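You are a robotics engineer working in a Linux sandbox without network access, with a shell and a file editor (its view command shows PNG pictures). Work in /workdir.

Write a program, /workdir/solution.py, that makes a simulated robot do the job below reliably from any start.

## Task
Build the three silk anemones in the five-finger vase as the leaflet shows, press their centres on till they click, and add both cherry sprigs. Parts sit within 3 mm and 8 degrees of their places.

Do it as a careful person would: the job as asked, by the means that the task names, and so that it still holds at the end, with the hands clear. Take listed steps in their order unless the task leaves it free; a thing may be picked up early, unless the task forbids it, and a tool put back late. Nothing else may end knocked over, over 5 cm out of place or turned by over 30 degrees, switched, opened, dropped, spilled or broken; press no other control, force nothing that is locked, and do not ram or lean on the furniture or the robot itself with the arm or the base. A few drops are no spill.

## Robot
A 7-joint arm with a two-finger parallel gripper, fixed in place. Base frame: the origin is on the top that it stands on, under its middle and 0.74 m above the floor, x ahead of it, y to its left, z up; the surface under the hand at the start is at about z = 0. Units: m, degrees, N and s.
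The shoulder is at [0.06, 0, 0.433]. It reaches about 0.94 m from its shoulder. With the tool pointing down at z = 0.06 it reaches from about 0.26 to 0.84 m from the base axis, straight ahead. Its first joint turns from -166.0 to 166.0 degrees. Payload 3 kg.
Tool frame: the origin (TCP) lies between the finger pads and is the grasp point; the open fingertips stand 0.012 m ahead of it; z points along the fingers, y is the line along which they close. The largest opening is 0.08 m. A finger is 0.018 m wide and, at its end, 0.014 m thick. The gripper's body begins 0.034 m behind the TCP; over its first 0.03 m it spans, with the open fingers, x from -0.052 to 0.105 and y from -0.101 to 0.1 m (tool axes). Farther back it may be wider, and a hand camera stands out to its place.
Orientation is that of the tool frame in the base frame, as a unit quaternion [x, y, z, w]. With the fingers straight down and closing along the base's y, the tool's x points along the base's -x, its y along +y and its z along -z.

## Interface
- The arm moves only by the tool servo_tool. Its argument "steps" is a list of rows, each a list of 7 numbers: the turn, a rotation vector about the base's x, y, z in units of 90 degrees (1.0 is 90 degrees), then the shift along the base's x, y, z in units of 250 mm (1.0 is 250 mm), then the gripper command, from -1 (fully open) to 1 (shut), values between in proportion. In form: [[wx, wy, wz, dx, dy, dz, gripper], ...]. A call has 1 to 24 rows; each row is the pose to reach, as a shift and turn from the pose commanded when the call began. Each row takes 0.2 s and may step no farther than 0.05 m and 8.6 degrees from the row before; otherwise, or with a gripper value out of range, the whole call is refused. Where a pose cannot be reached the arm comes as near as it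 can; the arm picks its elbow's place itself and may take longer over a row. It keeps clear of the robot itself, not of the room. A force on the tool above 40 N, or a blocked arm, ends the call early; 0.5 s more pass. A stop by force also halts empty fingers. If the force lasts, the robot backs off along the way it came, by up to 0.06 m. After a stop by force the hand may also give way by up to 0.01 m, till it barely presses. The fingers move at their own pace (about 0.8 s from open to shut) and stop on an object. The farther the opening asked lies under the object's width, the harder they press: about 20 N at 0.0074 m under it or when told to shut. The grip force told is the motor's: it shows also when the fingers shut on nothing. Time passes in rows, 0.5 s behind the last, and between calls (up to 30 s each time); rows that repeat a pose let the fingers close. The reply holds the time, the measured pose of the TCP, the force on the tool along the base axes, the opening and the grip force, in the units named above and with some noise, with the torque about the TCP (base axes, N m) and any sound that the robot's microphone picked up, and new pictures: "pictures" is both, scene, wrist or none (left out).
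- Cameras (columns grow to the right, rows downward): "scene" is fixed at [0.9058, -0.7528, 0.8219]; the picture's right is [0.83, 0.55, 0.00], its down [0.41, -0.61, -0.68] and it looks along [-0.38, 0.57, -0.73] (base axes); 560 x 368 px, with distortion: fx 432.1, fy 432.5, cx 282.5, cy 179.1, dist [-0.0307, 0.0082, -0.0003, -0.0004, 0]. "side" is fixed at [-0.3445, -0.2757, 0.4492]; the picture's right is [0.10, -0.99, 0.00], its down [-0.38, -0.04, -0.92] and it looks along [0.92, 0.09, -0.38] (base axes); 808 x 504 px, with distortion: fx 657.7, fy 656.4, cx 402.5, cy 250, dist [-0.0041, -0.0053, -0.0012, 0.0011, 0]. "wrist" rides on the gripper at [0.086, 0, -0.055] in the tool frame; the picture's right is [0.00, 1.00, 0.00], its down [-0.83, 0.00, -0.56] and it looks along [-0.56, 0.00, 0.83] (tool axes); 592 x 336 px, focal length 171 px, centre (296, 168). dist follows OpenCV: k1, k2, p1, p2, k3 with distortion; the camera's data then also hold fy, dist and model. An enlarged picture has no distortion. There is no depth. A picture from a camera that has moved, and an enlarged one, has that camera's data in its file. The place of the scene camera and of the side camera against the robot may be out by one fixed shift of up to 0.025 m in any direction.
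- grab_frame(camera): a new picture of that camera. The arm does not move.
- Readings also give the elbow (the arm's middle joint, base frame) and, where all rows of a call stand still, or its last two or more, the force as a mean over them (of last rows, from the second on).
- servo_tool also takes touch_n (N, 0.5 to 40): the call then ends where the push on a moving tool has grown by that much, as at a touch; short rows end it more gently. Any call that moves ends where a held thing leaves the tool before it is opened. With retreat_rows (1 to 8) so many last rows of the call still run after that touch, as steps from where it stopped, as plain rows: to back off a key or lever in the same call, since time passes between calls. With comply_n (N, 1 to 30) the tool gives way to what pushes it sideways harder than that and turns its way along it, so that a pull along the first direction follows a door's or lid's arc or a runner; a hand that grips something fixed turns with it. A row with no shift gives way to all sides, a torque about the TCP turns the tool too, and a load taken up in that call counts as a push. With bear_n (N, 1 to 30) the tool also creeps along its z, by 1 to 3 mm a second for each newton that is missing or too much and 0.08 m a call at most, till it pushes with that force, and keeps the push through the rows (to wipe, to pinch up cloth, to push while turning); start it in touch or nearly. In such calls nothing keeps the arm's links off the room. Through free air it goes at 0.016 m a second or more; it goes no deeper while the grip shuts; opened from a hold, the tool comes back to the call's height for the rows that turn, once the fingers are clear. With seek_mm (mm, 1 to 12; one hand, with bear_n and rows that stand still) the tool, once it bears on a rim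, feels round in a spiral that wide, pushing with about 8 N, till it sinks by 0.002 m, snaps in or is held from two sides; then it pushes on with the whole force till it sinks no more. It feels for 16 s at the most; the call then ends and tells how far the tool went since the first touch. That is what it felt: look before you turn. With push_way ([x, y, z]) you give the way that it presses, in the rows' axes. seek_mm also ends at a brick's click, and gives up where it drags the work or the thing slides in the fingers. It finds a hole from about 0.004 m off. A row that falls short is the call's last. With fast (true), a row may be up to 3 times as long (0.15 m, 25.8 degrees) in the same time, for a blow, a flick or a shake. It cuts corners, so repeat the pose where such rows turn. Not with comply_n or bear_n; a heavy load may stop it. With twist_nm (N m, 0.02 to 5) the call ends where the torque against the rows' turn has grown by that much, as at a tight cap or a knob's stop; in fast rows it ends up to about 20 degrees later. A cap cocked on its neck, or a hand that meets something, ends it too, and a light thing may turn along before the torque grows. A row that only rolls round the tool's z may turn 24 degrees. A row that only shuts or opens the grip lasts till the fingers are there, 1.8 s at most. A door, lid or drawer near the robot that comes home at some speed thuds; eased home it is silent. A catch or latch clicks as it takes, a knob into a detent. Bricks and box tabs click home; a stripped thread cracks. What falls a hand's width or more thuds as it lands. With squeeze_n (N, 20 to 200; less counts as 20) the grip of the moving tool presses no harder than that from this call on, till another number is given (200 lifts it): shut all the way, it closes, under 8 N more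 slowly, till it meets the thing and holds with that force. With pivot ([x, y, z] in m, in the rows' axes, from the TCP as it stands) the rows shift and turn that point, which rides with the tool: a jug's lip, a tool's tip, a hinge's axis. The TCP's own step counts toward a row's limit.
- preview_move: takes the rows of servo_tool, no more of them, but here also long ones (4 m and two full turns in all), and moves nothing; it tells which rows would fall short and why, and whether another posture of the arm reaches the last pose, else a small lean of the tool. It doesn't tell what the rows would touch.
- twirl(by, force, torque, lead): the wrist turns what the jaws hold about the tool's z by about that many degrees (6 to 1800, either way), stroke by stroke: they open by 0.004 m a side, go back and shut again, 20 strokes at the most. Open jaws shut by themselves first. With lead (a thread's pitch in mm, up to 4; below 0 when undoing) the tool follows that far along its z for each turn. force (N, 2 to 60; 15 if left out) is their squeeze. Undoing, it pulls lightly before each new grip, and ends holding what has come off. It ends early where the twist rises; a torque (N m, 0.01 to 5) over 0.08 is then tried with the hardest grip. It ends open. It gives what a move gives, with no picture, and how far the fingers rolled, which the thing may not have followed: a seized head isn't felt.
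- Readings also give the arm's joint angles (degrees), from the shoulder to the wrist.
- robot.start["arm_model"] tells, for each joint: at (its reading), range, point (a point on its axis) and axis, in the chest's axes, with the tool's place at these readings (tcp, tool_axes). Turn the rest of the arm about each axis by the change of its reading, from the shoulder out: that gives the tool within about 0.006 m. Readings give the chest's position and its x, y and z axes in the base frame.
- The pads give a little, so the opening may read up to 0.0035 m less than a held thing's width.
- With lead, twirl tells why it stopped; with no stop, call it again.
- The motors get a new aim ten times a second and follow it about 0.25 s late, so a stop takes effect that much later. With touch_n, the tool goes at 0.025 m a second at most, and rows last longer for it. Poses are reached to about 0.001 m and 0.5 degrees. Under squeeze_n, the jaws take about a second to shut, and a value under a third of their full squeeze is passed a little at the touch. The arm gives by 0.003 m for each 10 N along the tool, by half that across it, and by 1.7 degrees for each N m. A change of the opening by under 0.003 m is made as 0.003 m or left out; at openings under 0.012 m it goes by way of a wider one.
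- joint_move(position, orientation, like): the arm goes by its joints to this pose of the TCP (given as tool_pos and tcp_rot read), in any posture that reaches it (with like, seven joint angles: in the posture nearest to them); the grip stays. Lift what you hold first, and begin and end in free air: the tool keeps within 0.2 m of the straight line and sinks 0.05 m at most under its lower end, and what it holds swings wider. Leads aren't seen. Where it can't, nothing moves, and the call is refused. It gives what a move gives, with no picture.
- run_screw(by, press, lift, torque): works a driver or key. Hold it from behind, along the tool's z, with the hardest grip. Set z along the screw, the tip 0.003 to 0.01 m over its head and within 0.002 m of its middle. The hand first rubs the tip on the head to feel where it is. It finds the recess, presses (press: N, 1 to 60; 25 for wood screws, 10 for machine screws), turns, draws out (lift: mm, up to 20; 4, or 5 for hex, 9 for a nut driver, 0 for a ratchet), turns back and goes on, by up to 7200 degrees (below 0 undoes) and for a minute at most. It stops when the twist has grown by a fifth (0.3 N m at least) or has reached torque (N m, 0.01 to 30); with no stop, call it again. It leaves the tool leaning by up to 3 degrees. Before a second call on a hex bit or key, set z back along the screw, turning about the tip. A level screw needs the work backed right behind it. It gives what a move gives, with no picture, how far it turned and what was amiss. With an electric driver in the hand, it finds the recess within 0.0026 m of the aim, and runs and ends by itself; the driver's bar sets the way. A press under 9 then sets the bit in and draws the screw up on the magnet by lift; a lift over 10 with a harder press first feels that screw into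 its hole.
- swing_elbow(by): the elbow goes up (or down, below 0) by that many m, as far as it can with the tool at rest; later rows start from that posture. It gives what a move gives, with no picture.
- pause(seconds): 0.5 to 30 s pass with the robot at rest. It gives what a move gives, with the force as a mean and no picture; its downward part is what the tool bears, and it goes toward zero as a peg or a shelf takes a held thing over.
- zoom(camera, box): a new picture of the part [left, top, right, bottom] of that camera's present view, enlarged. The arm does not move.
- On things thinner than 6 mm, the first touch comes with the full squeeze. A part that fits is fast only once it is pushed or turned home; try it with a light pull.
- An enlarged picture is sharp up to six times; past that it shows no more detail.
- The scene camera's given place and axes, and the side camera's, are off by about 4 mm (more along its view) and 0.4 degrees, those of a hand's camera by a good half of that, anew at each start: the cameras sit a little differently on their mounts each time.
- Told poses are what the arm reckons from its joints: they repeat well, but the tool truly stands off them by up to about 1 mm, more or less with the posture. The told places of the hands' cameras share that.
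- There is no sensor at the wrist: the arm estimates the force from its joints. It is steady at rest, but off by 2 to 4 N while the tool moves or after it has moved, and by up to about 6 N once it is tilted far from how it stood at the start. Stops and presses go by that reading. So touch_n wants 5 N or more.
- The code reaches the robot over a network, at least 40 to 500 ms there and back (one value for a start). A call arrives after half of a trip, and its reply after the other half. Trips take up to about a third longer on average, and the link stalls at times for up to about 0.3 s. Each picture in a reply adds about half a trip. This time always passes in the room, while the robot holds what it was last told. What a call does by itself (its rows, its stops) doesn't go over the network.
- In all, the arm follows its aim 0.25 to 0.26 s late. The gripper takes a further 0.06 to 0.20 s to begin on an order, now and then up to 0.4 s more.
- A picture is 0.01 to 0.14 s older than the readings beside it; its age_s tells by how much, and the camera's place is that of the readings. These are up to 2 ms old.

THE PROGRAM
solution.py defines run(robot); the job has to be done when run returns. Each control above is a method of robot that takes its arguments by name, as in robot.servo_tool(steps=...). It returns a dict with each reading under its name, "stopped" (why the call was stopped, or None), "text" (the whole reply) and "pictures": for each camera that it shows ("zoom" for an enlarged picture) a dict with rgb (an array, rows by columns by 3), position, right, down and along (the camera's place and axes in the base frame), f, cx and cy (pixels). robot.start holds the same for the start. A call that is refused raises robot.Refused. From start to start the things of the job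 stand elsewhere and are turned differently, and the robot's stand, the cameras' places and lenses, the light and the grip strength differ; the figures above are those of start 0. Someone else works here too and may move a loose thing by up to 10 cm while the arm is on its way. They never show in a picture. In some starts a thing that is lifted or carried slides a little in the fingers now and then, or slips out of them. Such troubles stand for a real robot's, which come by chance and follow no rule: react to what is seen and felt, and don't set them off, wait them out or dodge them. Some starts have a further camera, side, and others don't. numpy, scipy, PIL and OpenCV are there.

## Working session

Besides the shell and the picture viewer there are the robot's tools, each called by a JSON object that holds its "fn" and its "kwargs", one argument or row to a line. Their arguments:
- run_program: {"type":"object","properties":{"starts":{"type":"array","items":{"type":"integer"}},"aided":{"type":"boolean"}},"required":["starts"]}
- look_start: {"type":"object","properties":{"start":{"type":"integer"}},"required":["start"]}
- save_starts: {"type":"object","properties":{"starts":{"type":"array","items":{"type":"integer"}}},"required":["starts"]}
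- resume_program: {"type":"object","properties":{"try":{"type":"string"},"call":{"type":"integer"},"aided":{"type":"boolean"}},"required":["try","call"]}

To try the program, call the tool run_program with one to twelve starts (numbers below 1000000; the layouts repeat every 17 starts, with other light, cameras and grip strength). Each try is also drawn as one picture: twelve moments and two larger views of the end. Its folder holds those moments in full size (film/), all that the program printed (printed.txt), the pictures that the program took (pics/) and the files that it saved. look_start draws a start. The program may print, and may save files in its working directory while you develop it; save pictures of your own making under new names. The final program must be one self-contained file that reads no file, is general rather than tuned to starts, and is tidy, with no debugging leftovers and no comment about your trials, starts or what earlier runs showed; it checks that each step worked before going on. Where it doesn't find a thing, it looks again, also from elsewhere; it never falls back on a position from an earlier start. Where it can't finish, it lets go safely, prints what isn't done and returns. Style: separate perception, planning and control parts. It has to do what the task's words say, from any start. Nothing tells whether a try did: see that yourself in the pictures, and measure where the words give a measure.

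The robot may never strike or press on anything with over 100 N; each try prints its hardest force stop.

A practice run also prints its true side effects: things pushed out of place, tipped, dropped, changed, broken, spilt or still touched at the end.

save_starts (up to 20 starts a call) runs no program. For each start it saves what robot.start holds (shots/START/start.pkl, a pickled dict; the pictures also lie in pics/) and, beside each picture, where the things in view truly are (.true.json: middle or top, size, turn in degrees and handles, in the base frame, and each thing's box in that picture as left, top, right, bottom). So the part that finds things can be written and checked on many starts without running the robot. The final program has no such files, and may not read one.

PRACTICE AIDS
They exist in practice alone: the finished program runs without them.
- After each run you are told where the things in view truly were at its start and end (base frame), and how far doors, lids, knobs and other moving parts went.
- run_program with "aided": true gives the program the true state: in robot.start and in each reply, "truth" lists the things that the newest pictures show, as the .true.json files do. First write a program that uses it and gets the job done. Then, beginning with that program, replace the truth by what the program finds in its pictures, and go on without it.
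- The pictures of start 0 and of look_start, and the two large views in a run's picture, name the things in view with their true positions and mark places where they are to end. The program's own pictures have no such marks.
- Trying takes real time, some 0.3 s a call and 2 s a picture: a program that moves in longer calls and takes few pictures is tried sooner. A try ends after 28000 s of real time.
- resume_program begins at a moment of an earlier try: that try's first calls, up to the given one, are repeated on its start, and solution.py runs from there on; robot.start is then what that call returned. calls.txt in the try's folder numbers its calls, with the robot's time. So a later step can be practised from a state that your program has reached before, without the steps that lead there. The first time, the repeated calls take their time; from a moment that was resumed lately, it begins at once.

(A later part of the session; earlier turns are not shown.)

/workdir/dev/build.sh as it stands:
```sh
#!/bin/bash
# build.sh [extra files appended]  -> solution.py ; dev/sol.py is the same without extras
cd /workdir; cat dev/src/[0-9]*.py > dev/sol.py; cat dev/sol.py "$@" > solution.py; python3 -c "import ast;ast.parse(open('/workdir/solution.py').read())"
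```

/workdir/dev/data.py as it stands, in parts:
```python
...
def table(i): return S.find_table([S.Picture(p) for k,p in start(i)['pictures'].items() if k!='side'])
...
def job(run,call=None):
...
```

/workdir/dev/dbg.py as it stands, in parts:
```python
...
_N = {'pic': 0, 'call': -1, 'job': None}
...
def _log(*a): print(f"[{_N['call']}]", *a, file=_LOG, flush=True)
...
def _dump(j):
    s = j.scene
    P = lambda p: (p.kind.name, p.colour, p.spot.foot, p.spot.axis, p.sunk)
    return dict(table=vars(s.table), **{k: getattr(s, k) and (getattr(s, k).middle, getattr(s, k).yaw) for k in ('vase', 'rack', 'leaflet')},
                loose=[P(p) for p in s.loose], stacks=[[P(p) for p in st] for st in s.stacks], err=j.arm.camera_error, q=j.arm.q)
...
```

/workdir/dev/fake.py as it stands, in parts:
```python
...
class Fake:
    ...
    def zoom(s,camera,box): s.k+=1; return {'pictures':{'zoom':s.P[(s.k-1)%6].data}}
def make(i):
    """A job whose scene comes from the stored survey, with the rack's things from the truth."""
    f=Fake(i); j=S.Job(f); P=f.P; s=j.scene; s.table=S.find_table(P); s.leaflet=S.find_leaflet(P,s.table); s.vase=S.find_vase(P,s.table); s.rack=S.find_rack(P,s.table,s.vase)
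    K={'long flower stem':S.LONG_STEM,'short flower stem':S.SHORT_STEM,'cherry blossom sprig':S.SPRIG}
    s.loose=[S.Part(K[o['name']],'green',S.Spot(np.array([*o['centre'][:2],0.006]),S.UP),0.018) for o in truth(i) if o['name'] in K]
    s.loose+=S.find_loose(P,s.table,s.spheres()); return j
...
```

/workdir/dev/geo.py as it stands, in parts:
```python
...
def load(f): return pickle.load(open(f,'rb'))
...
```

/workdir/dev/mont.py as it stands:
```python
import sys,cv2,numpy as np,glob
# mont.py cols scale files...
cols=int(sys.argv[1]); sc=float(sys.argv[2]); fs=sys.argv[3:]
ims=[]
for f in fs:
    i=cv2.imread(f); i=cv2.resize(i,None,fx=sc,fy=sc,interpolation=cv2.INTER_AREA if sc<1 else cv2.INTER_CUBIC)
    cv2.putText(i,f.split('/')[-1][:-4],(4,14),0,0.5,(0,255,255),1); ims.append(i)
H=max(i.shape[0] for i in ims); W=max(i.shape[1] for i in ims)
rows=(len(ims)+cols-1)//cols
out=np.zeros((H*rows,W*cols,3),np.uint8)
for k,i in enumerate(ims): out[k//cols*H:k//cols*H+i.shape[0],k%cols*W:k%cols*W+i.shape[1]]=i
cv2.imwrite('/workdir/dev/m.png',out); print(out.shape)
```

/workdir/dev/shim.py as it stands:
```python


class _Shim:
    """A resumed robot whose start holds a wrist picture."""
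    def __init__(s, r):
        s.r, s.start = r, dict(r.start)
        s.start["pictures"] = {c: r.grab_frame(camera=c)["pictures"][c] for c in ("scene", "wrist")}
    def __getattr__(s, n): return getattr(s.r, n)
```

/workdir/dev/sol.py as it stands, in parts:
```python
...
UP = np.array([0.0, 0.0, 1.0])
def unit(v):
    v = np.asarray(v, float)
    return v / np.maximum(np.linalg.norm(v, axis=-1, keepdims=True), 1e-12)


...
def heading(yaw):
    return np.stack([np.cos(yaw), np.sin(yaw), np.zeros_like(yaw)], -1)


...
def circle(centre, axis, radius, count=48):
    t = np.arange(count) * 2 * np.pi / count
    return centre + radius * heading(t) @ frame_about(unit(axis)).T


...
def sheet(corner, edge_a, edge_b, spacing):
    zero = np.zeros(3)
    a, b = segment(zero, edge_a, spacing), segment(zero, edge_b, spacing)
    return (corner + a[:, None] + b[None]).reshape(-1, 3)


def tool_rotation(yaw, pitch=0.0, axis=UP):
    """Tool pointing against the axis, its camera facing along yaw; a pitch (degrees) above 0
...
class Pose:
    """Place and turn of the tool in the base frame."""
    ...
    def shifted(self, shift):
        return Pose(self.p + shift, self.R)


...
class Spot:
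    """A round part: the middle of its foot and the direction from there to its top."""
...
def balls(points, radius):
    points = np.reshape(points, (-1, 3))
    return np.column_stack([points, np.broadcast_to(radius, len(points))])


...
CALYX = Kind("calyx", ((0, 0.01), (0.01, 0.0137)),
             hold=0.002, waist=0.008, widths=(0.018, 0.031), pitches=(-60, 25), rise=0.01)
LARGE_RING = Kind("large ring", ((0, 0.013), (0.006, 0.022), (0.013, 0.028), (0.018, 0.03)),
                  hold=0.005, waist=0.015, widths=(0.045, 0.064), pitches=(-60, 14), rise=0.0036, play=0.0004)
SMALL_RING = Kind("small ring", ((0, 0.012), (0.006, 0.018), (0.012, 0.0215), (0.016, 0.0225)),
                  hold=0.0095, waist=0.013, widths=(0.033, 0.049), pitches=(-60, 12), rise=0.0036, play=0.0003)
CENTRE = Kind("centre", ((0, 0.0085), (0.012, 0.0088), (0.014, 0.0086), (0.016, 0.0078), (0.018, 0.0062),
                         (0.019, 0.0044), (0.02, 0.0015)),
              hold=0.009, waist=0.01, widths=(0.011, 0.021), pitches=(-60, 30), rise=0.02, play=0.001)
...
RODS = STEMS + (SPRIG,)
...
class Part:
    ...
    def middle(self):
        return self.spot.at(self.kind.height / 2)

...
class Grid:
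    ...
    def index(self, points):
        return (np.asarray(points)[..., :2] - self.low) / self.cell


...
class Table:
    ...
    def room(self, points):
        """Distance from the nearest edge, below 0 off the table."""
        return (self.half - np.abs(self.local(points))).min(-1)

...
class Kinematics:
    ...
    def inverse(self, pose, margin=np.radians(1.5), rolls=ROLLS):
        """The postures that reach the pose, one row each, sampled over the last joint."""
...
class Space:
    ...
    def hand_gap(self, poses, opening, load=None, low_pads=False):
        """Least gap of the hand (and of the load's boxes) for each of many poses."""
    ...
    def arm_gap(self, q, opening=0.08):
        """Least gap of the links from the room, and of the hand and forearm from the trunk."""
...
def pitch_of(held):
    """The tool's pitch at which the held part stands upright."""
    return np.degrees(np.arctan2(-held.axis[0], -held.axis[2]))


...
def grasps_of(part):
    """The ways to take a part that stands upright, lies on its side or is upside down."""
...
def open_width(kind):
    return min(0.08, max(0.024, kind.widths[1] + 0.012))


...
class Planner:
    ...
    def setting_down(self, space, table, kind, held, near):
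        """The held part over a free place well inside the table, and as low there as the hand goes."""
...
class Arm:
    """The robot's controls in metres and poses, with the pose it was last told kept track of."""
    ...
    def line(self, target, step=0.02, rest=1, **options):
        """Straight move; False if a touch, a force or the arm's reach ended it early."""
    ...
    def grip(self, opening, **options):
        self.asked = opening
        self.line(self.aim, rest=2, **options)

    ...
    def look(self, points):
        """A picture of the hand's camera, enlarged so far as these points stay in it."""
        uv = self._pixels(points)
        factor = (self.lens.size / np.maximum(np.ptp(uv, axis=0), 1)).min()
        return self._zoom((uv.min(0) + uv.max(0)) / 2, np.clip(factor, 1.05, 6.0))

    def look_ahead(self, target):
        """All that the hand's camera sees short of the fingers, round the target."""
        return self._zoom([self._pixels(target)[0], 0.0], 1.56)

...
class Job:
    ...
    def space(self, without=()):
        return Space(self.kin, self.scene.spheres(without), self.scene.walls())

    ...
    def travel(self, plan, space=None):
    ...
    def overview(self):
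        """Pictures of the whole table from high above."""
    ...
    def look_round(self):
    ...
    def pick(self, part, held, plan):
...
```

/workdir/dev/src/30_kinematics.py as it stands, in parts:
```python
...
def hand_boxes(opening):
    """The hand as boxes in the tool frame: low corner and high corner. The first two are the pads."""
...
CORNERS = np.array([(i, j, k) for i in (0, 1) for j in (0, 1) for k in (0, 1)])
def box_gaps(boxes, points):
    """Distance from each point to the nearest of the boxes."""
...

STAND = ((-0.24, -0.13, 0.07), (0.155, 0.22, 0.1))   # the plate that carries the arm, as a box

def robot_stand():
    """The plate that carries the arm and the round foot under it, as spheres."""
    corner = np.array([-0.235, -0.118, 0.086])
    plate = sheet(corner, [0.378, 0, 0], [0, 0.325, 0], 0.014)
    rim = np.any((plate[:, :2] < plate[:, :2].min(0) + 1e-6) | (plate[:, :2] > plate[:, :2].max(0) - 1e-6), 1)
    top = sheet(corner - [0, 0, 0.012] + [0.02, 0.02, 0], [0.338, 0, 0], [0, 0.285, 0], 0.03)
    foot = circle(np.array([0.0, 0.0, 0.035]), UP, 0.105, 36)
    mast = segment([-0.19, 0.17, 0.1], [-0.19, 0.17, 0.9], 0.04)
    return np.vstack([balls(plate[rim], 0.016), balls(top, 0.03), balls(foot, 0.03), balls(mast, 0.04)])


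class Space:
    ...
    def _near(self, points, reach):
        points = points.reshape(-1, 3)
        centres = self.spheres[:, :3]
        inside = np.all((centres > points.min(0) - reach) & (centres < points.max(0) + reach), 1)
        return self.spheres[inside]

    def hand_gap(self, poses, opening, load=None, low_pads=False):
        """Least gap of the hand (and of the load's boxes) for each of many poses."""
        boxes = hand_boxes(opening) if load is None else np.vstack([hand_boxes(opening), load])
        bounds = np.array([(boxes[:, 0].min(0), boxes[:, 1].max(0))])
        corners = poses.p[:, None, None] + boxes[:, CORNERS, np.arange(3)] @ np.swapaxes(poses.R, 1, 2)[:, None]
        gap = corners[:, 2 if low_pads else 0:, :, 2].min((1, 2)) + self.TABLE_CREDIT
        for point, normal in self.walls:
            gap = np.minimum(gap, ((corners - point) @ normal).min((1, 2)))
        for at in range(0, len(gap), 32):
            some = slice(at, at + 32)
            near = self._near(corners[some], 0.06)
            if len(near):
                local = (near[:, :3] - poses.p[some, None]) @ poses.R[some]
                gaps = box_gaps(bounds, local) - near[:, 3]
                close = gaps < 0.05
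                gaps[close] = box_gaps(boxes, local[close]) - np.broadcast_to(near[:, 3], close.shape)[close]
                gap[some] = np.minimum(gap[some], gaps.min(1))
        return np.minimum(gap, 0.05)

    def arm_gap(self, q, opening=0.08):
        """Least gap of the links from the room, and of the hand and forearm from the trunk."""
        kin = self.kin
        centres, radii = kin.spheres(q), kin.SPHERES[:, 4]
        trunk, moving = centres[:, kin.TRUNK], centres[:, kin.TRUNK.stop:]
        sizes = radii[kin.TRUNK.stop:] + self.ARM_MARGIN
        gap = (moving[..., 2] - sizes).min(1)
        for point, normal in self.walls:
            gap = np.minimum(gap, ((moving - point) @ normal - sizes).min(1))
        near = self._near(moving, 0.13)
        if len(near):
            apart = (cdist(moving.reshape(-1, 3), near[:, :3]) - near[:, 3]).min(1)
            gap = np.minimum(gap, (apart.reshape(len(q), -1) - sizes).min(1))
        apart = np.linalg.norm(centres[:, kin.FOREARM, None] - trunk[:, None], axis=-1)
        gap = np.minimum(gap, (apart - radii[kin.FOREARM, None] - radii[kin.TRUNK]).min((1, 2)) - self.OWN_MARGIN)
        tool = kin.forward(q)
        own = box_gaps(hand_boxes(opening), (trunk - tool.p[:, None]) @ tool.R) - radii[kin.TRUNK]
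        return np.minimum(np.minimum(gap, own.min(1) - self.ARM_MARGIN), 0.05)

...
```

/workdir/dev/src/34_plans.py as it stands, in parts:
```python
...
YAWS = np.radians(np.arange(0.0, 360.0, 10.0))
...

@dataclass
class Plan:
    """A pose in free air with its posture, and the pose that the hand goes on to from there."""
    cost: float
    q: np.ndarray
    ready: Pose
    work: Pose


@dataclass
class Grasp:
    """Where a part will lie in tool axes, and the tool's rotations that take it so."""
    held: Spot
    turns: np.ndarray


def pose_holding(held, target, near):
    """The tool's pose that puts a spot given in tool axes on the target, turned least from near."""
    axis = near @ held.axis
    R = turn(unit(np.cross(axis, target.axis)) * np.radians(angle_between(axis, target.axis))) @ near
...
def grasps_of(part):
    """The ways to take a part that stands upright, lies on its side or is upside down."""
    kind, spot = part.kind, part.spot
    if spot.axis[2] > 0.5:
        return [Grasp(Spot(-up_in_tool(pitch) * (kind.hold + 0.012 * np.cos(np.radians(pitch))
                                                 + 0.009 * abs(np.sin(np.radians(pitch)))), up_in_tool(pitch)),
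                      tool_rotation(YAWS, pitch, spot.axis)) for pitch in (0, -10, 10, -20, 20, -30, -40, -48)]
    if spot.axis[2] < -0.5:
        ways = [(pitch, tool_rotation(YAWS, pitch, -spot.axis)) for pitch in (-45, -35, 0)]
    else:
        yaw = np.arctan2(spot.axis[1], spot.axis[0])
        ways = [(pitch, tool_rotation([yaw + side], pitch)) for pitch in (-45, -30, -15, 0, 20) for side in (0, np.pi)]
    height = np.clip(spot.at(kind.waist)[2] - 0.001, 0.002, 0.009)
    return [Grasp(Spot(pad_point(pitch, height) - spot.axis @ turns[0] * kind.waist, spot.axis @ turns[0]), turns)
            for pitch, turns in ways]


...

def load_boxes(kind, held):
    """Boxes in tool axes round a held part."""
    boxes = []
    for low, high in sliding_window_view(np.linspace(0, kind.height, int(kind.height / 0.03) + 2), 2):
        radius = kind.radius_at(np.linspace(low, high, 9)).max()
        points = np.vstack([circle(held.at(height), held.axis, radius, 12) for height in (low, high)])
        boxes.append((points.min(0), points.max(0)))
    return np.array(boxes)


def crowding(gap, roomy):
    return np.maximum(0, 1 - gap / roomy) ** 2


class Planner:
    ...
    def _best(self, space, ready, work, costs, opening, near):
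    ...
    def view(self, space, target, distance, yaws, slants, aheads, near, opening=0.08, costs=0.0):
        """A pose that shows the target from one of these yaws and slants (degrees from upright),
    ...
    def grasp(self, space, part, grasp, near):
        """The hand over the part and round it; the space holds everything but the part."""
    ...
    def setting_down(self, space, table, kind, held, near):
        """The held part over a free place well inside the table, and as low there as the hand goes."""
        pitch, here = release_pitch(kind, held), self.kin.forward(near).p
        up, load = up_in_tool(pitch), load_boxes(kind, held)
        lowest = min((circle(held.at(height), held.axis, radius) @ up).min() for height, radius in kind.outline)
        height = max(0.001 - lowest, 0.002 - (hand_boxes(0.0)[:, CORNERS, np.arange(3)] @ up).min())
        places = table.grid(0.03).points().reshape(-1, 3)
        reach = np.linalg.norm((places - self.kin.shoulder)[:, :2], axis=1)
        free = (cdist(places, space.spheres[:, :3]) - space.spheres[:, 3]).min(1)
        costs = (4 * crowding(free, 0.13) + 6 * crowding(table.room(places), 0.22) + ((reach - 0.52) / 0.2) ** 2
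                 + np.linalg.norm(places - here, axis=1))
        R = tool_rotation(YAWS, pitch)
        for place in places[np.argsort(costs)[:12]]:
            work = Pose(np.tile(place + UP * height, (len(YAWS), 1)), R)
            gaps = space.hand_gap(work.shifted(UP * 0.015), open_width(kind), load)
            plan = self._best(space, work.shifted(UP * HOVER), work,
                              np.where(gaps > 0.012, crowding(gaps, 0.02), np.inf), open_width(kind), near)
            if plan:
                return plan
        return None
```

View /workdir/runs/018_start1/exp.png

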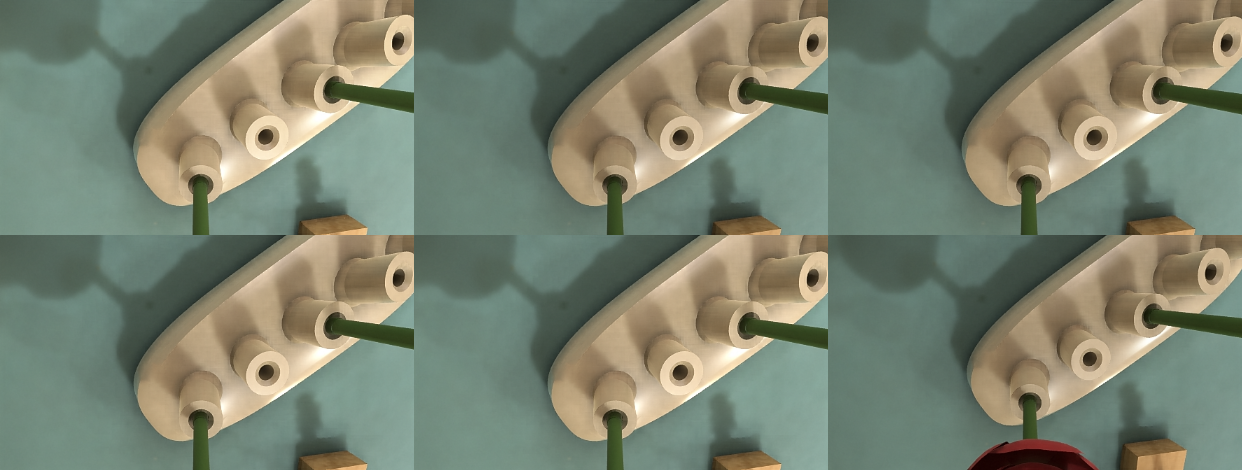

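```bash
cd /workdir && cat > dev/exp.py <<'EOF'


def run(robot):
    arm = Arm(_Shim(robot)); arm.asked = 0.0
    w = arm.opening; ims = []
    def shot():
        ims.append(cv2.resize(np.asarray(robot.zoom(camera="wrist", box=[196, 165, 396, 278.5])["pictures"]["zoom"]["rgb"]), None, fx=0.7, fy=0.7))
        print(round(arm.opening * 1e3, 1), arm.force)
    shot()
    arm.grip(0.061); shot()
    arm.line(arm.aim.shifted(-arm.pose.R[:, 2] * 0.02)); shot()
    cv2.imwrite("exp.png", np.hstack(ims[:3])[:, :, ::-1])
EOF
dev/build.sh dev/shim.py dev/exp.py
```

```text
(no output)
```

{"fn": "resume_program", "kwargs": {
  "try": "016_start1",
  "call": 220,
  "aided": true
}}

```text
start 1: the program ran to its end; ended at 327 s after 7 calls; force stops 0; side effects: none; picture: runs/019_start1/film.png
truly, at the start (base frame, m): five-finger vase middle [0.527, -0.178, 0.04], turned 122.0 degrees; short flower stem middle [0.84, -0.119, 0.065], turned 180.0 degrees; calyx middle [0.826, -0.023, 0.005], turned 94.0 degrees; large petal ring middle [0.206, -0.119, 0.009], turned 138.0 degrees; small petal ring middle [0.374, 0.047, 0.008], turned 127.0 degrees; long flower stem middle [0.708, -0.119, 0.083], turned 180.0 degrees; calyx middle [0.82, -0.178, 0.005], turned 41.0 degrees; large petal ring middle [0.197, 0.006, 0.009], turned -102.0 degrees; small petal ring middle [0.552, 0.063, 0.008], turned -147.0 degrees; short flower stem middle [0.796, -0.119, 0.065], turned 180.0 degrees; calyx middle [0.562, -0.024, 0.005], turned -31.0 degrees; large petal ring middle [0.327, -0.071, 0.009], turned -178.0 degrees; small petal ring middle [0.291, 0.007, 0.008], turned -23.0 degrees; cherry blossom sprig middle [0.664, -0.119, 0.063], turned 180.0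 degrees; cherry blossom sprig middle [0.752, -0.119, 0.063], turned 180.0 degrees; flower centre middle [0.783, 0.046, 0.01], turned -27.0 degrees
truly, at the end (base frame, m): five-finger vase middle [0.527, -0.178, 0.04], turned 122.0 degrees; short flower stem middle [0.478, -0.1, 0.106], turned -164.0 degrees; calyx middle [0.473, -0.09, 0.142], turned 104.0 degrees; large petal ring middle [0.584, -0.269, 0.156], turned -124.0 degrees; small petal ring middle [0.584, -0.271, 0.158], turned 75.0 degrees; long flower stem middle [0.527, -0.178, 0.126], turned 131.0 degrees; calyx middle [0.896, -0.176, 0.005], turned 38.0 degrees; large petal ring middle [0.197, 0.006, 0.009], turned -102.0 degrees; small petal ring middle [0.552, 0.063, 0.008], turned -147.0 degrees; short flower stem middle [0.576, -0.257, 0.106], turned 126.0 degrees; calyx middle [0.582, -0.267, 0.142], turned -51.0 degrees; large petal ring middle [0.471, -0.087, 0.156], turned 130.0 degrees; small petal ring middle [0.291, 0.007, 0.008], turned -23.0 degrees; cherry blossom sprig middle [0.664, -0.119, 0.063], turned -180.0 degrees; cherry blossom sprig middle [0.752, -0.119, 0.063], turned -180.0 degrees; flower centre middle [0.783, 0.046, 0.01], turned -27.0 degrees
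43.2 [ 0.4  0.3 -0.9]
61.2 [ 0.2  0.2 -1. ]
61.2 [ 0.3 -0.1 -0.8]
```

View /workdir/runs/019_start1/exp.png

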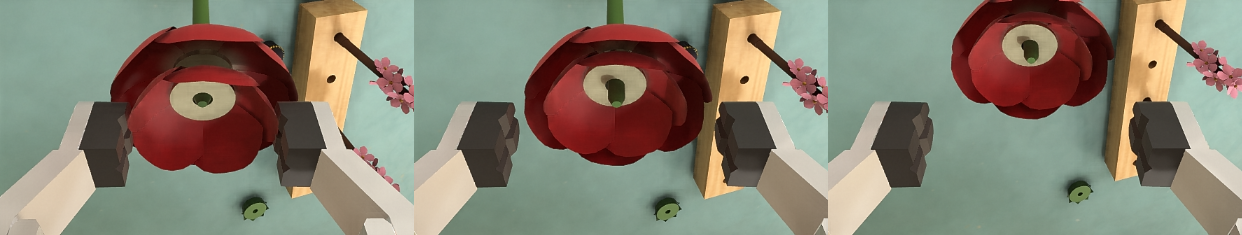

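```bash
cd /workdir && cat > dev/exp.py <<'EOF'


def run(robot):
    ims = []
    for k in range(2):
        ims.append(cv2.resize(np.asarray(robot.zoom(camera="wrist", box=[196, 165, 396, 278.5])["pictures"]["zoom"]["rgb"]), None, fx=0.8, fy=0.8))
        robot.pause(seconds=1)
    cv2.imwrite("exp.png", np.hstack(ims[:3])[:, :, ::-1])
EOF
dev/build.sh dev/shim.py dev/exp.py
```

```text
(no output)
```

{"fn": "resume_program", "kwargs": {
  "try": "016_start1",
  "call": 221,
  "aided": true
}}

```text
start 1: the program ran to its end; ended at 328 s after 4 calls; force stops 0; side effects: fl red inner is still touched; picture: runs/020_start1/film.png
truly, at the start (base frame, m): five-finger vase middle [0.527, -0.178, 0.04], turned 122.0 degrees; short flower stem middle [0.84, -0.119, 0.065], turned 180.0 degrees; calyx middle [0.826, -0.023, 0.005], turned 94.0 degrees; large petal ring middle [0.206, -0.119, 0.009], turned 138.0 degrees; small petal ring middle [0.374, 0.047, 0.008], turned 127.0 degrees; long flower stem middle [0.708, -0.119, 0.083], turned 180.0 degrees; calyx middle [0.82, -0.178, 0.005], turned 41.0 degrees; large petal ring middle [0.197, 0.006, 0.009], turned -102.0 degrees; small petal ring middle [0.552, 0.063, 0.008], turned -147.0 degrees; short flower stem middle [0.796, -0.119, 0.065], turned 180.0 degrees; calyx middle [0.562, -0.024, 0.005], turned -31.0 degrees; large petal ring middle [0.327, -0.071, 0.009], turned -178.0 degrees; small petal ring middle [0.291, 0.007, 0.008], turned -23.0 degrees; cherry blossom sprig middle [0.664, -0.119, 0.063], turned 180.0 degrees; cherry blossom sprig middle [0.752, -0.119, 0.063], turned 180.0 degrees; flower centre middle [0.783, 0.046, 0.01], turned -27.0 degrees
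truly, at the end (base frame, m): five-finger vase middle [0.527, -0.178, 0.04], turned 122.0 degrees; short flower stem middle [0.478, -0.1, 0.106], turned -164.0 degrees; calyx middle [0.473, -0.09, 0.142], turned 104.0 degrees; large petal ring middle [0.583, -0.27, 0.155], turned -127.0 degrees; small petal ring middle [0.585, -0.28, 0.167], turned 73.0 degrees; long flower stem middle [0.527, -0.178, 0.126], turned 131.0 degrees; calyx middle [0.896, -0.176, 0.005], turned 38.0 degrees; large petal ring middle [0.197, 0.006, 0.009], turned -102.0 degrees; small petal ring middle [0.552, 0.063, 0.008], turned -147.0 degrees; short flower stem middle [0.575, -0.257, 0.106], turned 123.0 degrees; calyx middle [0.581, -0.267, 0.142], turned -55.0 degrees; large petal ring middle [0.471, -0.087, 0.156], turned 130.0 degrees; small petal ring middle [0.291, 0.007, 0.008], turned -23.0 degrees; cherry blossom sprig middle [0.664, -0.119, 0.063], turned -180.0 degrees; cherry blossom sprig middle [0.752, -0.119, 0.063], turned -180.0 degrees; flower centre middle [0.783, 0.046, 0.01], turned -27.0 degrees
```

View /workdir/runs/020_start1/exp.png

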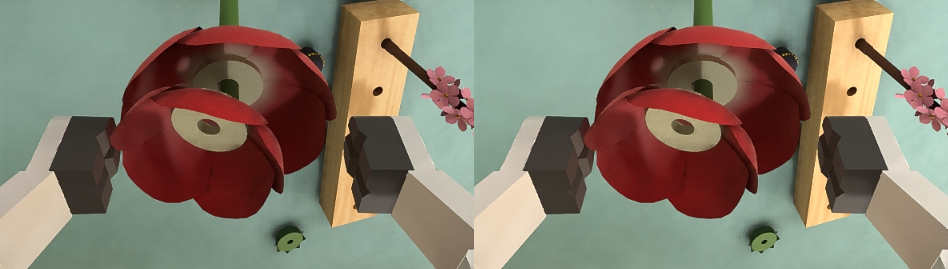

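```bash
cd /workdir/dev && ./build.sh dev/dbg.py; export OMP_NUM_THREADS=1 OPENBLAS_NUM_THREADS=1; grep -h "search ->" ../runs/016_start1/log.txt | head -1 | cut -c1-400; cat > t1.py <<'EOF'
from fake import *
np.set_printoptions(precision=0,suppress=True,linewidth=250)
def why(j,part,pitches=None):
    print(part,part.spot.foot*1e3,'room',j.scene.table.room(part.spot.foot))
    for g in S.grasps_of(part):
        sp=j.space([part]); work=S.Pose(part.spot.foot-g.turns@g.held.foot,g.turns); back=S.unit(S.UP-g.turns[:,:,2]); w=S.open_width(part.kind)
        gap=np.min([sp.hand_gap(work.shifted(back*sh),w,low_pads=True) for sh in (0,0.022,0.045)],0)
        n=np.array([[len(j.kin.inverse(S.Pose(work.p[k]+back[k]*sh,work.R[k]))) for k in range(len(gap))] for sh in (0,0.045)]).min(0)
        ok=np.flatnonzero(n>0)
        print(round(S.pitch_of(g.held)),'ik yaws',len(ok),'gaps',np.sort(gap[ok])[::-1][:5]*1e3,'arm',[round(1e3*sp.arm_gap(j.kin.inverse(S.Pose(work.p[k],work.R[k])),w).max()) for k in ok[np.argsort(-gap[ok])][:5]])
j=job('016_start1',154 if 0 else None); s=j.scene
import glob
j=job('016_start1',int(sorted(glob.glob('/workdir/runs/016_start1/state*'))[6][-8:-4]))
why(j,[p for p in j.scene.loose if p.kind is S.CALYX][0])
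j=make(8); j.overview()
why(j,min(j.scene.loose,key=lambda p:np.linalg.norm(p.spot.foot[:2]-(0.102,-0.146))))
j=make(13); j.overview(); part=min(j.scene.loose,key=lambda p:np.linalg.norm(p.spot.foot[:2]-(0.19,-0.07))); j.scene.loose.remove(part)
for g in S.grasps_of(part)[-2:]:
    print(S.pitch_of(g.held), j.planner.setting_down(j.space(),j.scene.table,part.kind,g.held,j.arm.q))
EOF
python3 t1.py; grep -v "fit " ../runs/016_start13/log.txt | head -5 | cut -c1-300;  grep -v "fit " ../runs/016_start8/log.txt | head -2 | cut -c1-500
```

```text
[154] search -> sprig [ 753. -121.]; sprig [ 665. -121.]; centre [ 684. -169.]; centre [664.  49.]; red small ring [375.  49.]; red large ring [ 207. -117.]; white small ring [553.  64.]; blue large ring [327. -69.]; blue small ring [292.   9.]; centre [783.  46.]; white large ring [195.  10.]; calyx [ 896. -177.]
calyx [ 896. -177.    0.] room 0.2003420650031431
0 ik yaws 0 gaps [] arm []
-10 ik yaws 0 gaps [] arm []
10 ik yaws 0 gaps [] arm []
-20 ik yaws 0 gaps [] arm []
20 ik yaws 0 gaps [] arm []
-30 ik yaws 0 gaps [] arm []
-40 ik yaws 0 gaps [] arm []
-48 ik yaws 0 gaps [] arm []
calyx [ 107. -150.    0.] room 0.1710015779307747
0 ik yaws 36 gaps [-30. -30. -30. -30. -30.] arm [18, -29, -29, -30, -25]
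-10 ik yaws 36 gaps [-27. -27. -28. -28. -28.] arm [-7, -6, -7, -13, -5]
10 ik yaws 36 gaps [-22. -22. -24. -25. -26.] arm [40, 42, 35, 44, 38]
-20 ik yaws 31 gaps [-16. -16. -19. -19. -19.] arm [5, 11, 2, 3, 4]
20 ik yaws 31 gaps [-15. -16. -16. -17. -20.] arm [50, 48, 50, 50, 50]
-30 ik yaws 35 gaps [-7. -7. -7. -8. -8.] arm [14, 15, 14, 18, 14]
-40 ik yaws 36 gaps [-1. -2. -2. -2. -2.] arm [24, 26, 24, 26, 25]
-48 ik yaws 36 gaps [7. 6. 6. 5. 1.] arm [36, 36, 37, 38, 37]
-40.0 None
-48.00000000000001 None
[27] look_round -> long stem [ 168.27 -251.65]; short stem [  82.83 -272.72]; short stem [  40.11 -283.26]; sprig [ 210.99 -241.12]; sprig [ 125.55 -262.19]; red large ring [ 666.46 -127.28]; centre [191.42 -75.25]; calyx [ 361.63 -372.93]; red small ring [ 500.74 -378.45]; centre [ 273.94 -316.26];
[27] pick centre [191.42 -75.25   0.  ] pitch -40 cost 0.87 q [ -0.  29. -13. 164.  -6.  27.  -8.]
[40] pick -> w 15.6 held [-15.39   0.27  17.76] [ 0.64 -0.   -0.77]
[40] set_down centre
[40] !! set_down Trouble no free place for the centre
[24] look_round -> long stem [313.76  53.02]; short stem [183.66  75.35]; short stem [227.03  67.91]; sprig [270.4   60.47]; white large ring [646.17 -21.99]; centre [ 376.52 -174.34]; calyx [ 310.09 -212.67]; blue large ring [ 458.12 -239.47]; white small ring [ 591.73 -226.75]; red small ring [ 649.61 -140.83]; centre [ 196.76 -145.58]; red large ring [ 698.99 -238.78]; calyx [ 188.01 -189.77]; centre [ 196.89 -243.18]; blue small ring [ 796.18 -252.67]; calyx [ 105.74 -149.69]; white large ri
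[24] Traceback (most recent call last):
```

```bash
cd /workdir && python3 dev/mont.py 3 0.7 runs/016_start0/f0{59,65,77,99}.png runs/016_start0/f{108,130}.png runs/016_start9/f057.png runs/016_start5/f{114,137}.png
```

```text
(705, 1242, 3)
```

View /workdir/dev/m.png

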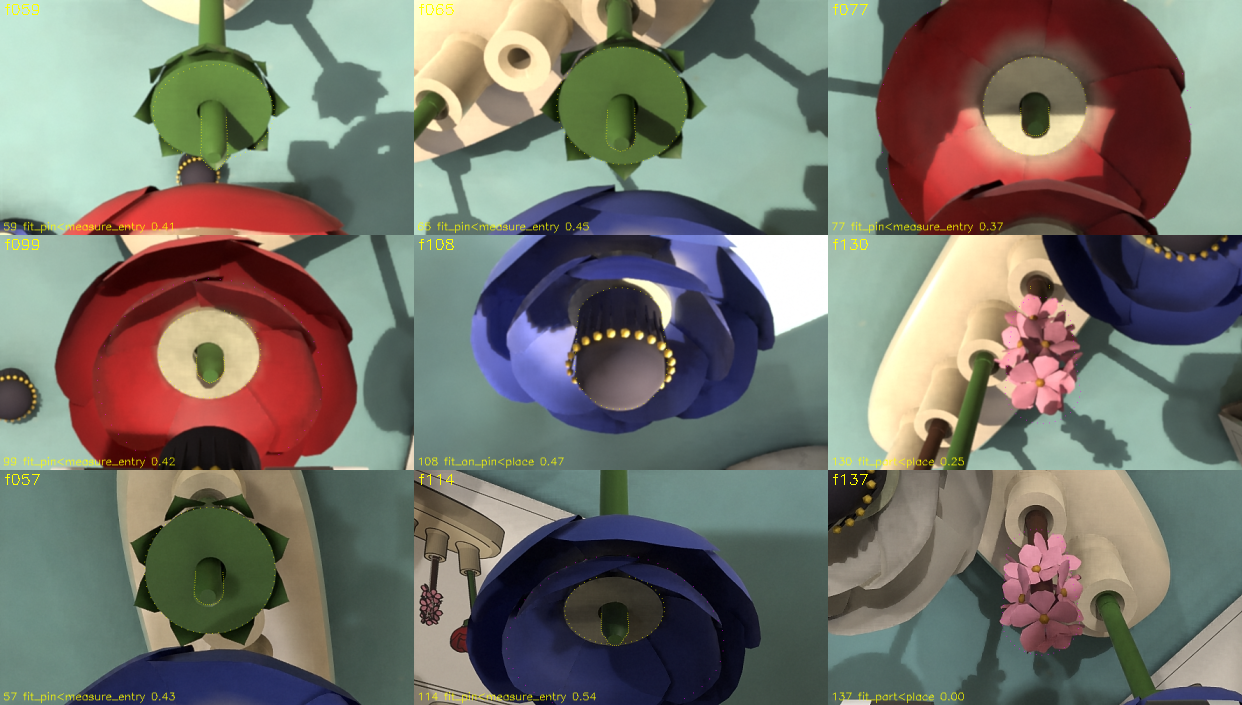

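```bash
cd /workdir && python3 - <<'EOF'
p='dev/src/30_kinematics.py'; s=open(p).read()
a=s.index("    corner = np.array([-0.235"); b=s.index("    foot = circle(np.array([0.0, 0.0, 0.035])")
s=s[:a]+'''    low, high = np.array(STAND) + [[0.004], [-0.004]]
    length, width, thickness = np.diag(high - low)
    sides = [sheet(corner, edge, thickness, 0.012) for corner, edge in
             ((low, length), (low, width), (low + width, length), (low + length, width))]
    top = sheet(low + 0.011, length * 0.94, width * 0.94, 0.024)
'''+s[b:]
s=s.replace("balls(plate[rim], 0.016), balls(top, 0.03), balls(foot","balls(np.vstack(sides), 0.007), balls(top, 0.018), balls(foot")
open(p,'w').write(s)
p='dev/src/34_plans.py'; s=open(p).read()
s=s.replace("gaps = space.hand_gap(work.shifted(UP * 0.015), open_width(kind), load)","gaps = space.hand_gap(work.shifted(UP * 0.025), open_width(kind), load)")
s=s.replace('''                      tool_rotation(YAWS, pitch, spot.axis)) for pitch in (0, -10, 10, -20, 20, -30, -40, -48)]''','''                      tool_rotation(YAWS, pitch, spot.axis))
                for pitch in (0, -10, 10, -20, 20, -30, -40, -48) + (30, 40) * (kind in RODS)]''')
open(p,'w').write(s)
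EOF
cat > dev/exp.py <<'EOF'


def _exp(robot):
    import json
    j = Job(robot); arm, scene = j.arm, j.scene
    j.look_round(); rnd = np.random.default_rng(int(abs(scene.vase.middle[0]) * 1e4)); spots = []
    todo = [p for k in (LARGE_RING, SMALL_RING, CALYX, CENTRE) for p in [p for p in scene.loose if p.kind is k]]
    todo += [[p for p in scene.loose if p.kind is k][0] for k in RODS]
    for part in todo:
        try:
            gs = grasps_of(part); gs = [gs[6], gs[5], gs[0]] if part.kind not in RODS else gs[:3]
            plan, g = next(((pl, g) for g in gs for pl in [j.planner.grasp(j.space([part]), part, g, arm.q)] if pl), (None, None))
            if not plan: continue
            j.pick(part, g.held, plan)
            down = j.planner.setting_down(j.space(), scene.table, part.kind, j.held, arm.q)
            place = down.work.p * [1, 1, 0]; pitch = rnd.choice([20, 55, 75]) if part.kind not in RODS else 20
            R = tool_rotation(YAWS, pitch); P = Pose(np.tile(place + UP * 0.16, (36, 1)), R); sp = j.space()
            plan = j.planner._best(sp, P, None, np.where(sp.hand_gap(P, 0.08, load_boxes(part.kind, j.held)) > 0.015, 0.0, np.inf), 0.08, arm.q)
            j.travel(plan or down); _log('DROP', part, pitch - pitch_of(j.held), place)
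            arm.grip(open_width(part.kind)); j.part = j.held = None
            yaws, ns = YAWS[::3], []
            for _ in range(2):
                plan = j.planner.view(j.space(), place, 0.33, yaws, [10, 20, 30], [40, 30], arm.q)
                if plan:
                    j.travel(plan); ns.append(arm.look_ahead(place).n); yaws = yaws[heading(yaws) @ plan.ready.R[:, 0] > -0.1]
            known = [p.middle for p in scene.loose]
            name = {'large ring': 'large petal', 'small ring': 'small petal', 'long stem': 'long flower', 'short stem': 'short flower'}.get(part.kind.name, part.kind.name)
            T = [o for o in _N['truth'] if name in o['name'] and min(np.linalg.norm(np.array(o['centre'][:2]) - m[:2]) for m in known) > 0.012]
            _log('LIES', part, ns, [(o['centre'], o.get('size')) for o in T])
            at = np.array(T[0]['centre']) if T else place + UP * 0.01
            scene.loose.append(Part(LARGE_RING if part.kind in RODS else part.kind, part.colour, Spot(at * [1, 1, 0], UP)))
            yaws, ns = YAWS[::3], []
            for _ in range(2):
                plan = j.planner.view(j.space(), at, 0.19, yaws, [25, 15, 35], [35, 25], arm.q)
                if plan:
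                    j.travel(plan); ns.append(arm.look(circle(at, UP, 0.09 if part.kind in RODS else 0.05, 8)).n); yaws = yaws[heading(yaws) @ plan.ready.R[:, 0] > -0.3]
            _log('CLOSE', part, ns, at)
        except Trouble as e: _log('skip', e); j.part = None
    _pk.dump(_dump(j), open("state9999.pkl", 'wb'))
    _log('OVERVIEW', [p.n for p in j.overview()])
_runjob = _exp
EOF
dev/build.sh dev/dbg.py dev/exp.py; cd dev; python3 t1.py | tail -11 | cut -c1-120
```

```text
-48 ik yaws 36 gaps [4. 3. 2. 1. 1.] arm [36, 36, 37, 36, 38]
-40.0 Plan(cost=np.float64(0.14926225727798234), q=array([-0.,  1.,  0.,  2.,  0.,  1.,  0.]), ready=Pose(p=array([ 1., 
       [ 0.,  1.,  0.],
       [ 1.,  0., -1.]])), work=Pose(p=array([ 1., -0.,  0.]), R=array([[-1.,  1., -1.],
       [ 0.,  1.,  0.],
       [ 1.,  0., -1.]])))
-48.00000000000001 Plan(cost=np.float64(0.16398926107713388), q=array([-0.,  1.,  0.,  2.,  0.,  1.,  0.]), ready=Pose(p
       [ 0.,  1.,  0.],
       [ 1.,  0., -1.]])), work=Pose(p=array([ 1., -0.,  0.]), R=array([[-1.,  1., -1.],
       [ 0.,  1.,  0.],
       [ 1.,  0., -1.]])))
```

{"fn": "run_program", "kwargs": {
  "starts": [3,9,15],
  "aided": true
}}

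```text
start 3: the program ran to its end; ended at 61 s after 38 calls; force stops 0; side effects: fl white outer is still touched; picture: runs/021_start3/film.png
truly, at the start (base frame, m): five-finger vase middle [0.451, -0.011, 0.04], turned 95.0 degrees; short flower stem middle [0.177, -0.204, 0.065], turned 20.0 degrees; calyx middle [0.298, -0.323, 0.005], turned -109.0 degrees; large petal ring middle [0.776, -0.167, 0.009], turned -113.0 degrees; small petal ring middle [0.55, -0.08, 0.008], turned 34.0 degrees; long flower stem middle [0.301, -0.159, 0.083], turned 20.0 degrees; calyx middle [0.349, -0.073, 0.005], turned 171.0 degrees; large petal ring middle [0.551, -0.211, 0.009], turned -157.0 degrees; small petal ring middle [0.424, -0.167, 0.008], turned 7.0 degrees; short flower stem middle [0.218, -0.189, 0.065], turned 20.0 degrees; calyx middle [0.207, -0.267, 0.005], turned -12.0 degrees; large petal ring middle [0.387, -0.312, 0.009], turned -149.0 degrees; small petal ring middle [0.637, -0.308, 0.008], turned -49.0 degrees; cherry blossom sprig middle [0.342, -0.144, 0.063], turned 20.0 degrees; cherry blossom sprig middle [0.259, -0.174, 0.063], turned 20.0 degrees; flower centre middle [0.326, 0.001, 0.01], turned -124.0 degrees
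truly, at the end (base frame, m): five-finger vase middle [0.451, -0.011, 0.04], turned 95.0 degrees; short flower stem middle [0.177, -0.204, 0.065], turned 20.0 degrees; calyx middle [0.298, -0.323, 0.005], turned -109.0 degrees; large petal ring middle [0.776, -0.167, 0.009], turned -113.0 degrees; small petal ring middle [0.55, -0.08, 0.008], turned 34.0 degrees; long flower stem middle [0.301, -0.159, 0.083], turned 20.0 degrees; calyx middle [0.349, -0.073, 0.005], turned 171.0 degrees; large petal ring middle [0.566, -0.214, 0.052], turned -157.0 degrees; small petal ring middle [0.424, -0.167, 0.008], turned 7.0 degrees; short flower stem middle [0.218, -0.189, 0.065], turned 20.0 degrees; calyx middle [0.207, -0.267, 0.005], turned -12.0 degrees; large petal ring middle [0.387, -0.312, 0.009], turned -149.0 degrees; small petal ring middle [0.637, -0.308, 0.008], turned -49.0 degrees; cherry blossom sprig middle [0.342, -0.144, 0.063], turned 20.0 degrees; cherry blossom sprig middle [0.259, -0.174, 0.063], turned 20.0 degrees; flower centre middle [0.326, 0.001, 0.01], turned -124.0 degrees
EXC ^
AttributeError: 'NoneType' object has no attribute 'work'

start 9: the program ran to its end; ended at 48 s after 37 calls; force stops 0; side effects: fl blue outer is still touched; picture: runs/021_start9/film.png
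truly, at the start (base frame, m): five-finger vase middle [0.439, -0.241, 0.04], turned -9.0 degrees; short flower stem middle [0.092, -0.161, 0.065], turned -1.0 degrees; calyx middle [0.285, -0.36, 0.005], turned 35.0 degrees; large petal ring middle [0.672, -0.285, 0.009], turned 131.0 degrees; small petal ring middle [0.796, -0.104, 0.008], turned 151.0 degrees; long flower stem middle [0.224, -0.163, 0.083], turned -1.0 degrees; calyx middle [0.284, -0.303, 0.005], turned 5.0 degrees; large petal ring middle [0.79, -0.262, 0.009], turned -111.0 degrees; small petal ring middle [0.576, -0.402, 0.008], turned -72.0 degrees; short flower stem middle [0.136, -0.161, 0.065], turned -1.0 degrees; calyx middle [0.339, -0.116, 0.005], turned 26.0 degrees; large petal ring middle [0.393, -0.367, 0.009], turned -87.0 degrees; small petal ring middle [0.423, -0.075, 0.008], turned -43.0 degrees; cherry blossom sprig middle [0.268, -0.164, 0.063], turned -1.0 degrees; cherry blossom sprig middle [0.18, -0.162, 0.063], turned -1.0 degrees; flower centre middle [0.233, -0.03, 0.01], turned -40.0 degrees
truly, at the end (base frame, m): five-finger vase middle [0.439, -0.241, 0.04], turned -9.0 degrees; short flower stem middle [0.092, -0.161, 0.065], turned -1.0 degrees; calyx middle [0.285, -0.36, 0.005], turned 35.0 degrees; large petal ring middle [0.672, -0.285, 0.009], turned 131.0 degrees; small petal ring middle [0.796, -0.104, 0.008], turned 151.0 degrees; long flower stem middle [0.224, -0.163, 0.083], turned -1.0 degrees; calyx middle [0.284, -0.303, 0.005], turned 5.0 degrees; large petal ring middle [0.79, -0.262, 0.009], turned -111.0 degrees; small petal ring middle [0.576, -0.402, 0.008], turned -72.0 degrees; short flower stem middle [0.136, -0.161, 0.065], turned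 -1.0 degrees; calyx middle [0.339, -0.116, 0.005], turned 26.0 degrees; large petal ring middle [0.405, -0.377, 0.052], turned -87.0 degrees; small petal ring middle [0.423, -0.075, 0.008], turned -43.0 degrees; cherry blossom sprig middle [0.268, -0.164, 0.063], turned -1.0 degrees; cherry blossom sprig middle [0.18, -0.162, 0.063], turned -1.0 degrees; flower centre middle [0.233, -0.03, 0.01], turned -40.0 degrees
EXC ^
AttributeError: 'NoneType' object has no attribute 'work'

start 15: the program ran to its end; ended at 53 s after 35 calls; force stops 0; side effects: fl red outer is still touched; picture: runs/021_start15/film.png
truly, at the start (base frame, m): five-finger vase middle [0.518, -0.197, 0.04], turned 92.0 degrees; short flower stem middle [0.202, -0.087, 0.065], turned -2.0 degrees; calyx middle [0.204, -0.268, 0.005], turned -54.0 degrees; large petal ring middle [0.804, -0.042, 0.009], turned 76.0 degrees; small petal ring middle [0.784, -0.195, 0.008], turned -163.0 degrees; long flower stem middle [0.334, -0.091, 0.083], turned -2.0 degrees; calyx middle [0.17, -0.323, 0.005], turned 99.0 degrees; large petal ring middle [0.701, -0.308, 0.009], turned -153.0 degrees; small petal ring middle [0.613, -0.296, 0.008], turned 94.0 degrees; short flower stem middle [0.246, -0.088, 0.065], turned -2.0 degrees; calyx middle [0.449, -0.021, 0.005], turned -33.0 degrees; large petal ring middle [0.64, -0.103, 0.009], turned -134.0 degrees; small petal ring middle [0.83, -0.128, 0.008], turned 2.0 degrees; cherry blossom sprig middle [0.378, -0.092, 0.063], turned -2.0 degrees; cherry blossom sprig middle [0.29, -0.089, 0.063], turned -2.0 degrees; flower centre middle [0.343, -0.23, 0.01], turned 26.0 degrees
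truly, at the end (base frame, m): five-finger vase middle [0.518, -0.197, 0.04], turned 92.0 degrees; short flower stem middle [0.202, -0.087, 0.065], turned -2.0 degrees; calyx middle [0.204, -0.268, 0.005], turned -54.0 degrees; large petal ring middle [0.797, -0.056, 0.052], turned 76.0 degrees; small petal ring middle [0.784, -0.195, 0.008], turned -163.0 degrees; long flower stem middle [0.334, -0.091, 0.083], turned -2.0 degrees; calyx middle [0.17, -0.323, 0.005], turned 99.0 degrees; large petal ring middle [0.701, -0.308, 0.009], turned -153.0 degrees; small petal ring middle [0.613, -0.296, 0.008], turned 94.0 degrees; short flower stem middle [0.246, -0.088, 0.065], turned -2.0 degrees; calyx middle [0.449, -0.021, 0.005], turned -33.0 degrees; large petal ring middle [0.64, -0.103, 0.009], turned -134.0 degrees; small petal ring middle [0.83, -0.128, 0.008], turned 2.0 degrees; cherry blossom sprig middle [0.378, -0.092, 0.063], turned -2.0 degrees; cherry blossom sprig middle [0.29, -0.089, 0.063], turned -2.0 degrees; flower centre middle [0.343, -0.23, 0.01], turned 26.0 degrees
EXC ^
AttributeError: 'NoneType' object has no attribute 'work'
```

```bash
cd /workdir && python3 - <<'EOF'
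p='dev/src/30_kinematics.py'; s=open(p).read()
s=s.replace('''STAND = (''','''@dataclass
class Load:
    """A held part, in tool axes."""
    kind: Kind
    held: Spot

    @cached_property
    def points(self):
        return np.vstack([circle(self.held.at(height), self.held.axis, radius, 12)
                          for height, radius in self.kind.outline])

    def gaps(self, points):
        height = (points - self.held.foot) @ self.held.axis
        out = np.linalg.norm(points - self.held.at(height), axis=-1)
        return np.min([np.hypot(np.maximum(out - max(a, b), 0), height - np.clip(height, low, high))
                       for (low, a), (high, b) in zip(self.kind.outline, self.kind.outline[1:])], 0)


STAND = (''',1)
a=s.index("    def hand_gap(self"); b=s.index("    def arm_gap(self")
s=s[:a]+'''    def hand_gap(self, poses, opening, load=None, low_pads=False):
        """Least gap of the hand and its load for each of many poses."""
        boxes = hand_boxes(opening)
        own = np.vstack([*boxes[:, CORNERS, np.arange(3)]] + ([load.points] if load else []))
        bounds = np.array([(own.min(0), own.max(0))])
        corners = poses.p[:, None] + own @ np.swapaxes(poses.R, 1, 2)
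        gap = corners[:, 16 if low_pads else 0:, 2].min(1) + self.TABLE_CREDIT
        for point, normal in self.walls:
            gap = np.minimum(gap, ((corners - point) @ normal).min(1))
        for at in range(0, len(gap), 32):
            some = slice(at, at + 32)
            near = self._near(corners[some], 0.06)
            if len(near):
                local = (near[:, :3] - poses.p[some, None]) @ poses.R[some]
                gaps = box_gaps(bounds, local) - near[:, 3]
                close = gaps < 0.05
                exact = np.minimum(box_gaps(boxes, local[close]), load.gaps(local[close]) if load else np.inf)
                gaps[close] = exact - np.broadcast_to(near[:, 3], close.shape)[close]
                gap[some] = np.minimum(gap[some], gaps.min(1))
        return np.minimum(gap, 0.05)

'''+s[b:]
open(p,'w').write(s)
p='dev/src/34_plans.py'; s=open(p).read()
a=s.index("def load_boxes"); b=s.index("def crowding")
s=s[:a]+s[b:]
s=s.replace("load_boxes(","Load(")
s=s.replace('''        lowest = min((circle(held.at(height), held.axis, radius) @ up).min() for height, radius in kind.outline)
        height = max(0.001 - lowest, 0.002''','''        height = max(0.001 - (load.points @ up).min(), 0.002''')
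s=s.replace("work.shifted(UP * 0.025), open_width(kind), load)","work.shifted(UP * 0.015), open_width(kind), load)")
open(p,'w').write(s)
for p in ('dev/src/50_task.py','dev/exp.py'):
    s=open(p).read(); s=s.replace("load_boxes(","Load("); open(p,'w').write(s)
EOF
dev/build.sh dev/dbg.py dev/exp.py; cd dev; export OMP_NUM_THREADS=1 OPENBLAS_NUM_THREADS=1; cat > t2.py <<'EOF'
from fake import *
j=make(3); j.overview()
for kind in (S.LARGE_RING,S.CALYX,S.CENTRE,S.LONG_STEM,S.SPRIG):
    part=[p for p in j.scene.loose if p.kind is kind][0]
    print(kind.name,[ (round(S.pitch_of(g.held)), (lambda pl: pl and round(pl.work.p[2]*1e3))(j.planner.setting_down(j.space([part]),j.scene.table,kind,g.held,j.arm.q))) for g in S.grasps_of(part)[::2]])
EOF
python3 t2.py
```

```text
large ring [(0, 18), (10, 19), (20, 20), (-40, 21)]
calyx [(0, 15), (10, 16), (20, 17), (-40, 18)]
centre [(0, 22), (10, 23), (20, 24), (-40, 25)]
long stem [(0, 131), (10, 86), (20, 65), (-40, 65), (30, 42)]
sprig [(0, 103), (10, 68), (20, 52), (-40, 52), (30, 34)]
```

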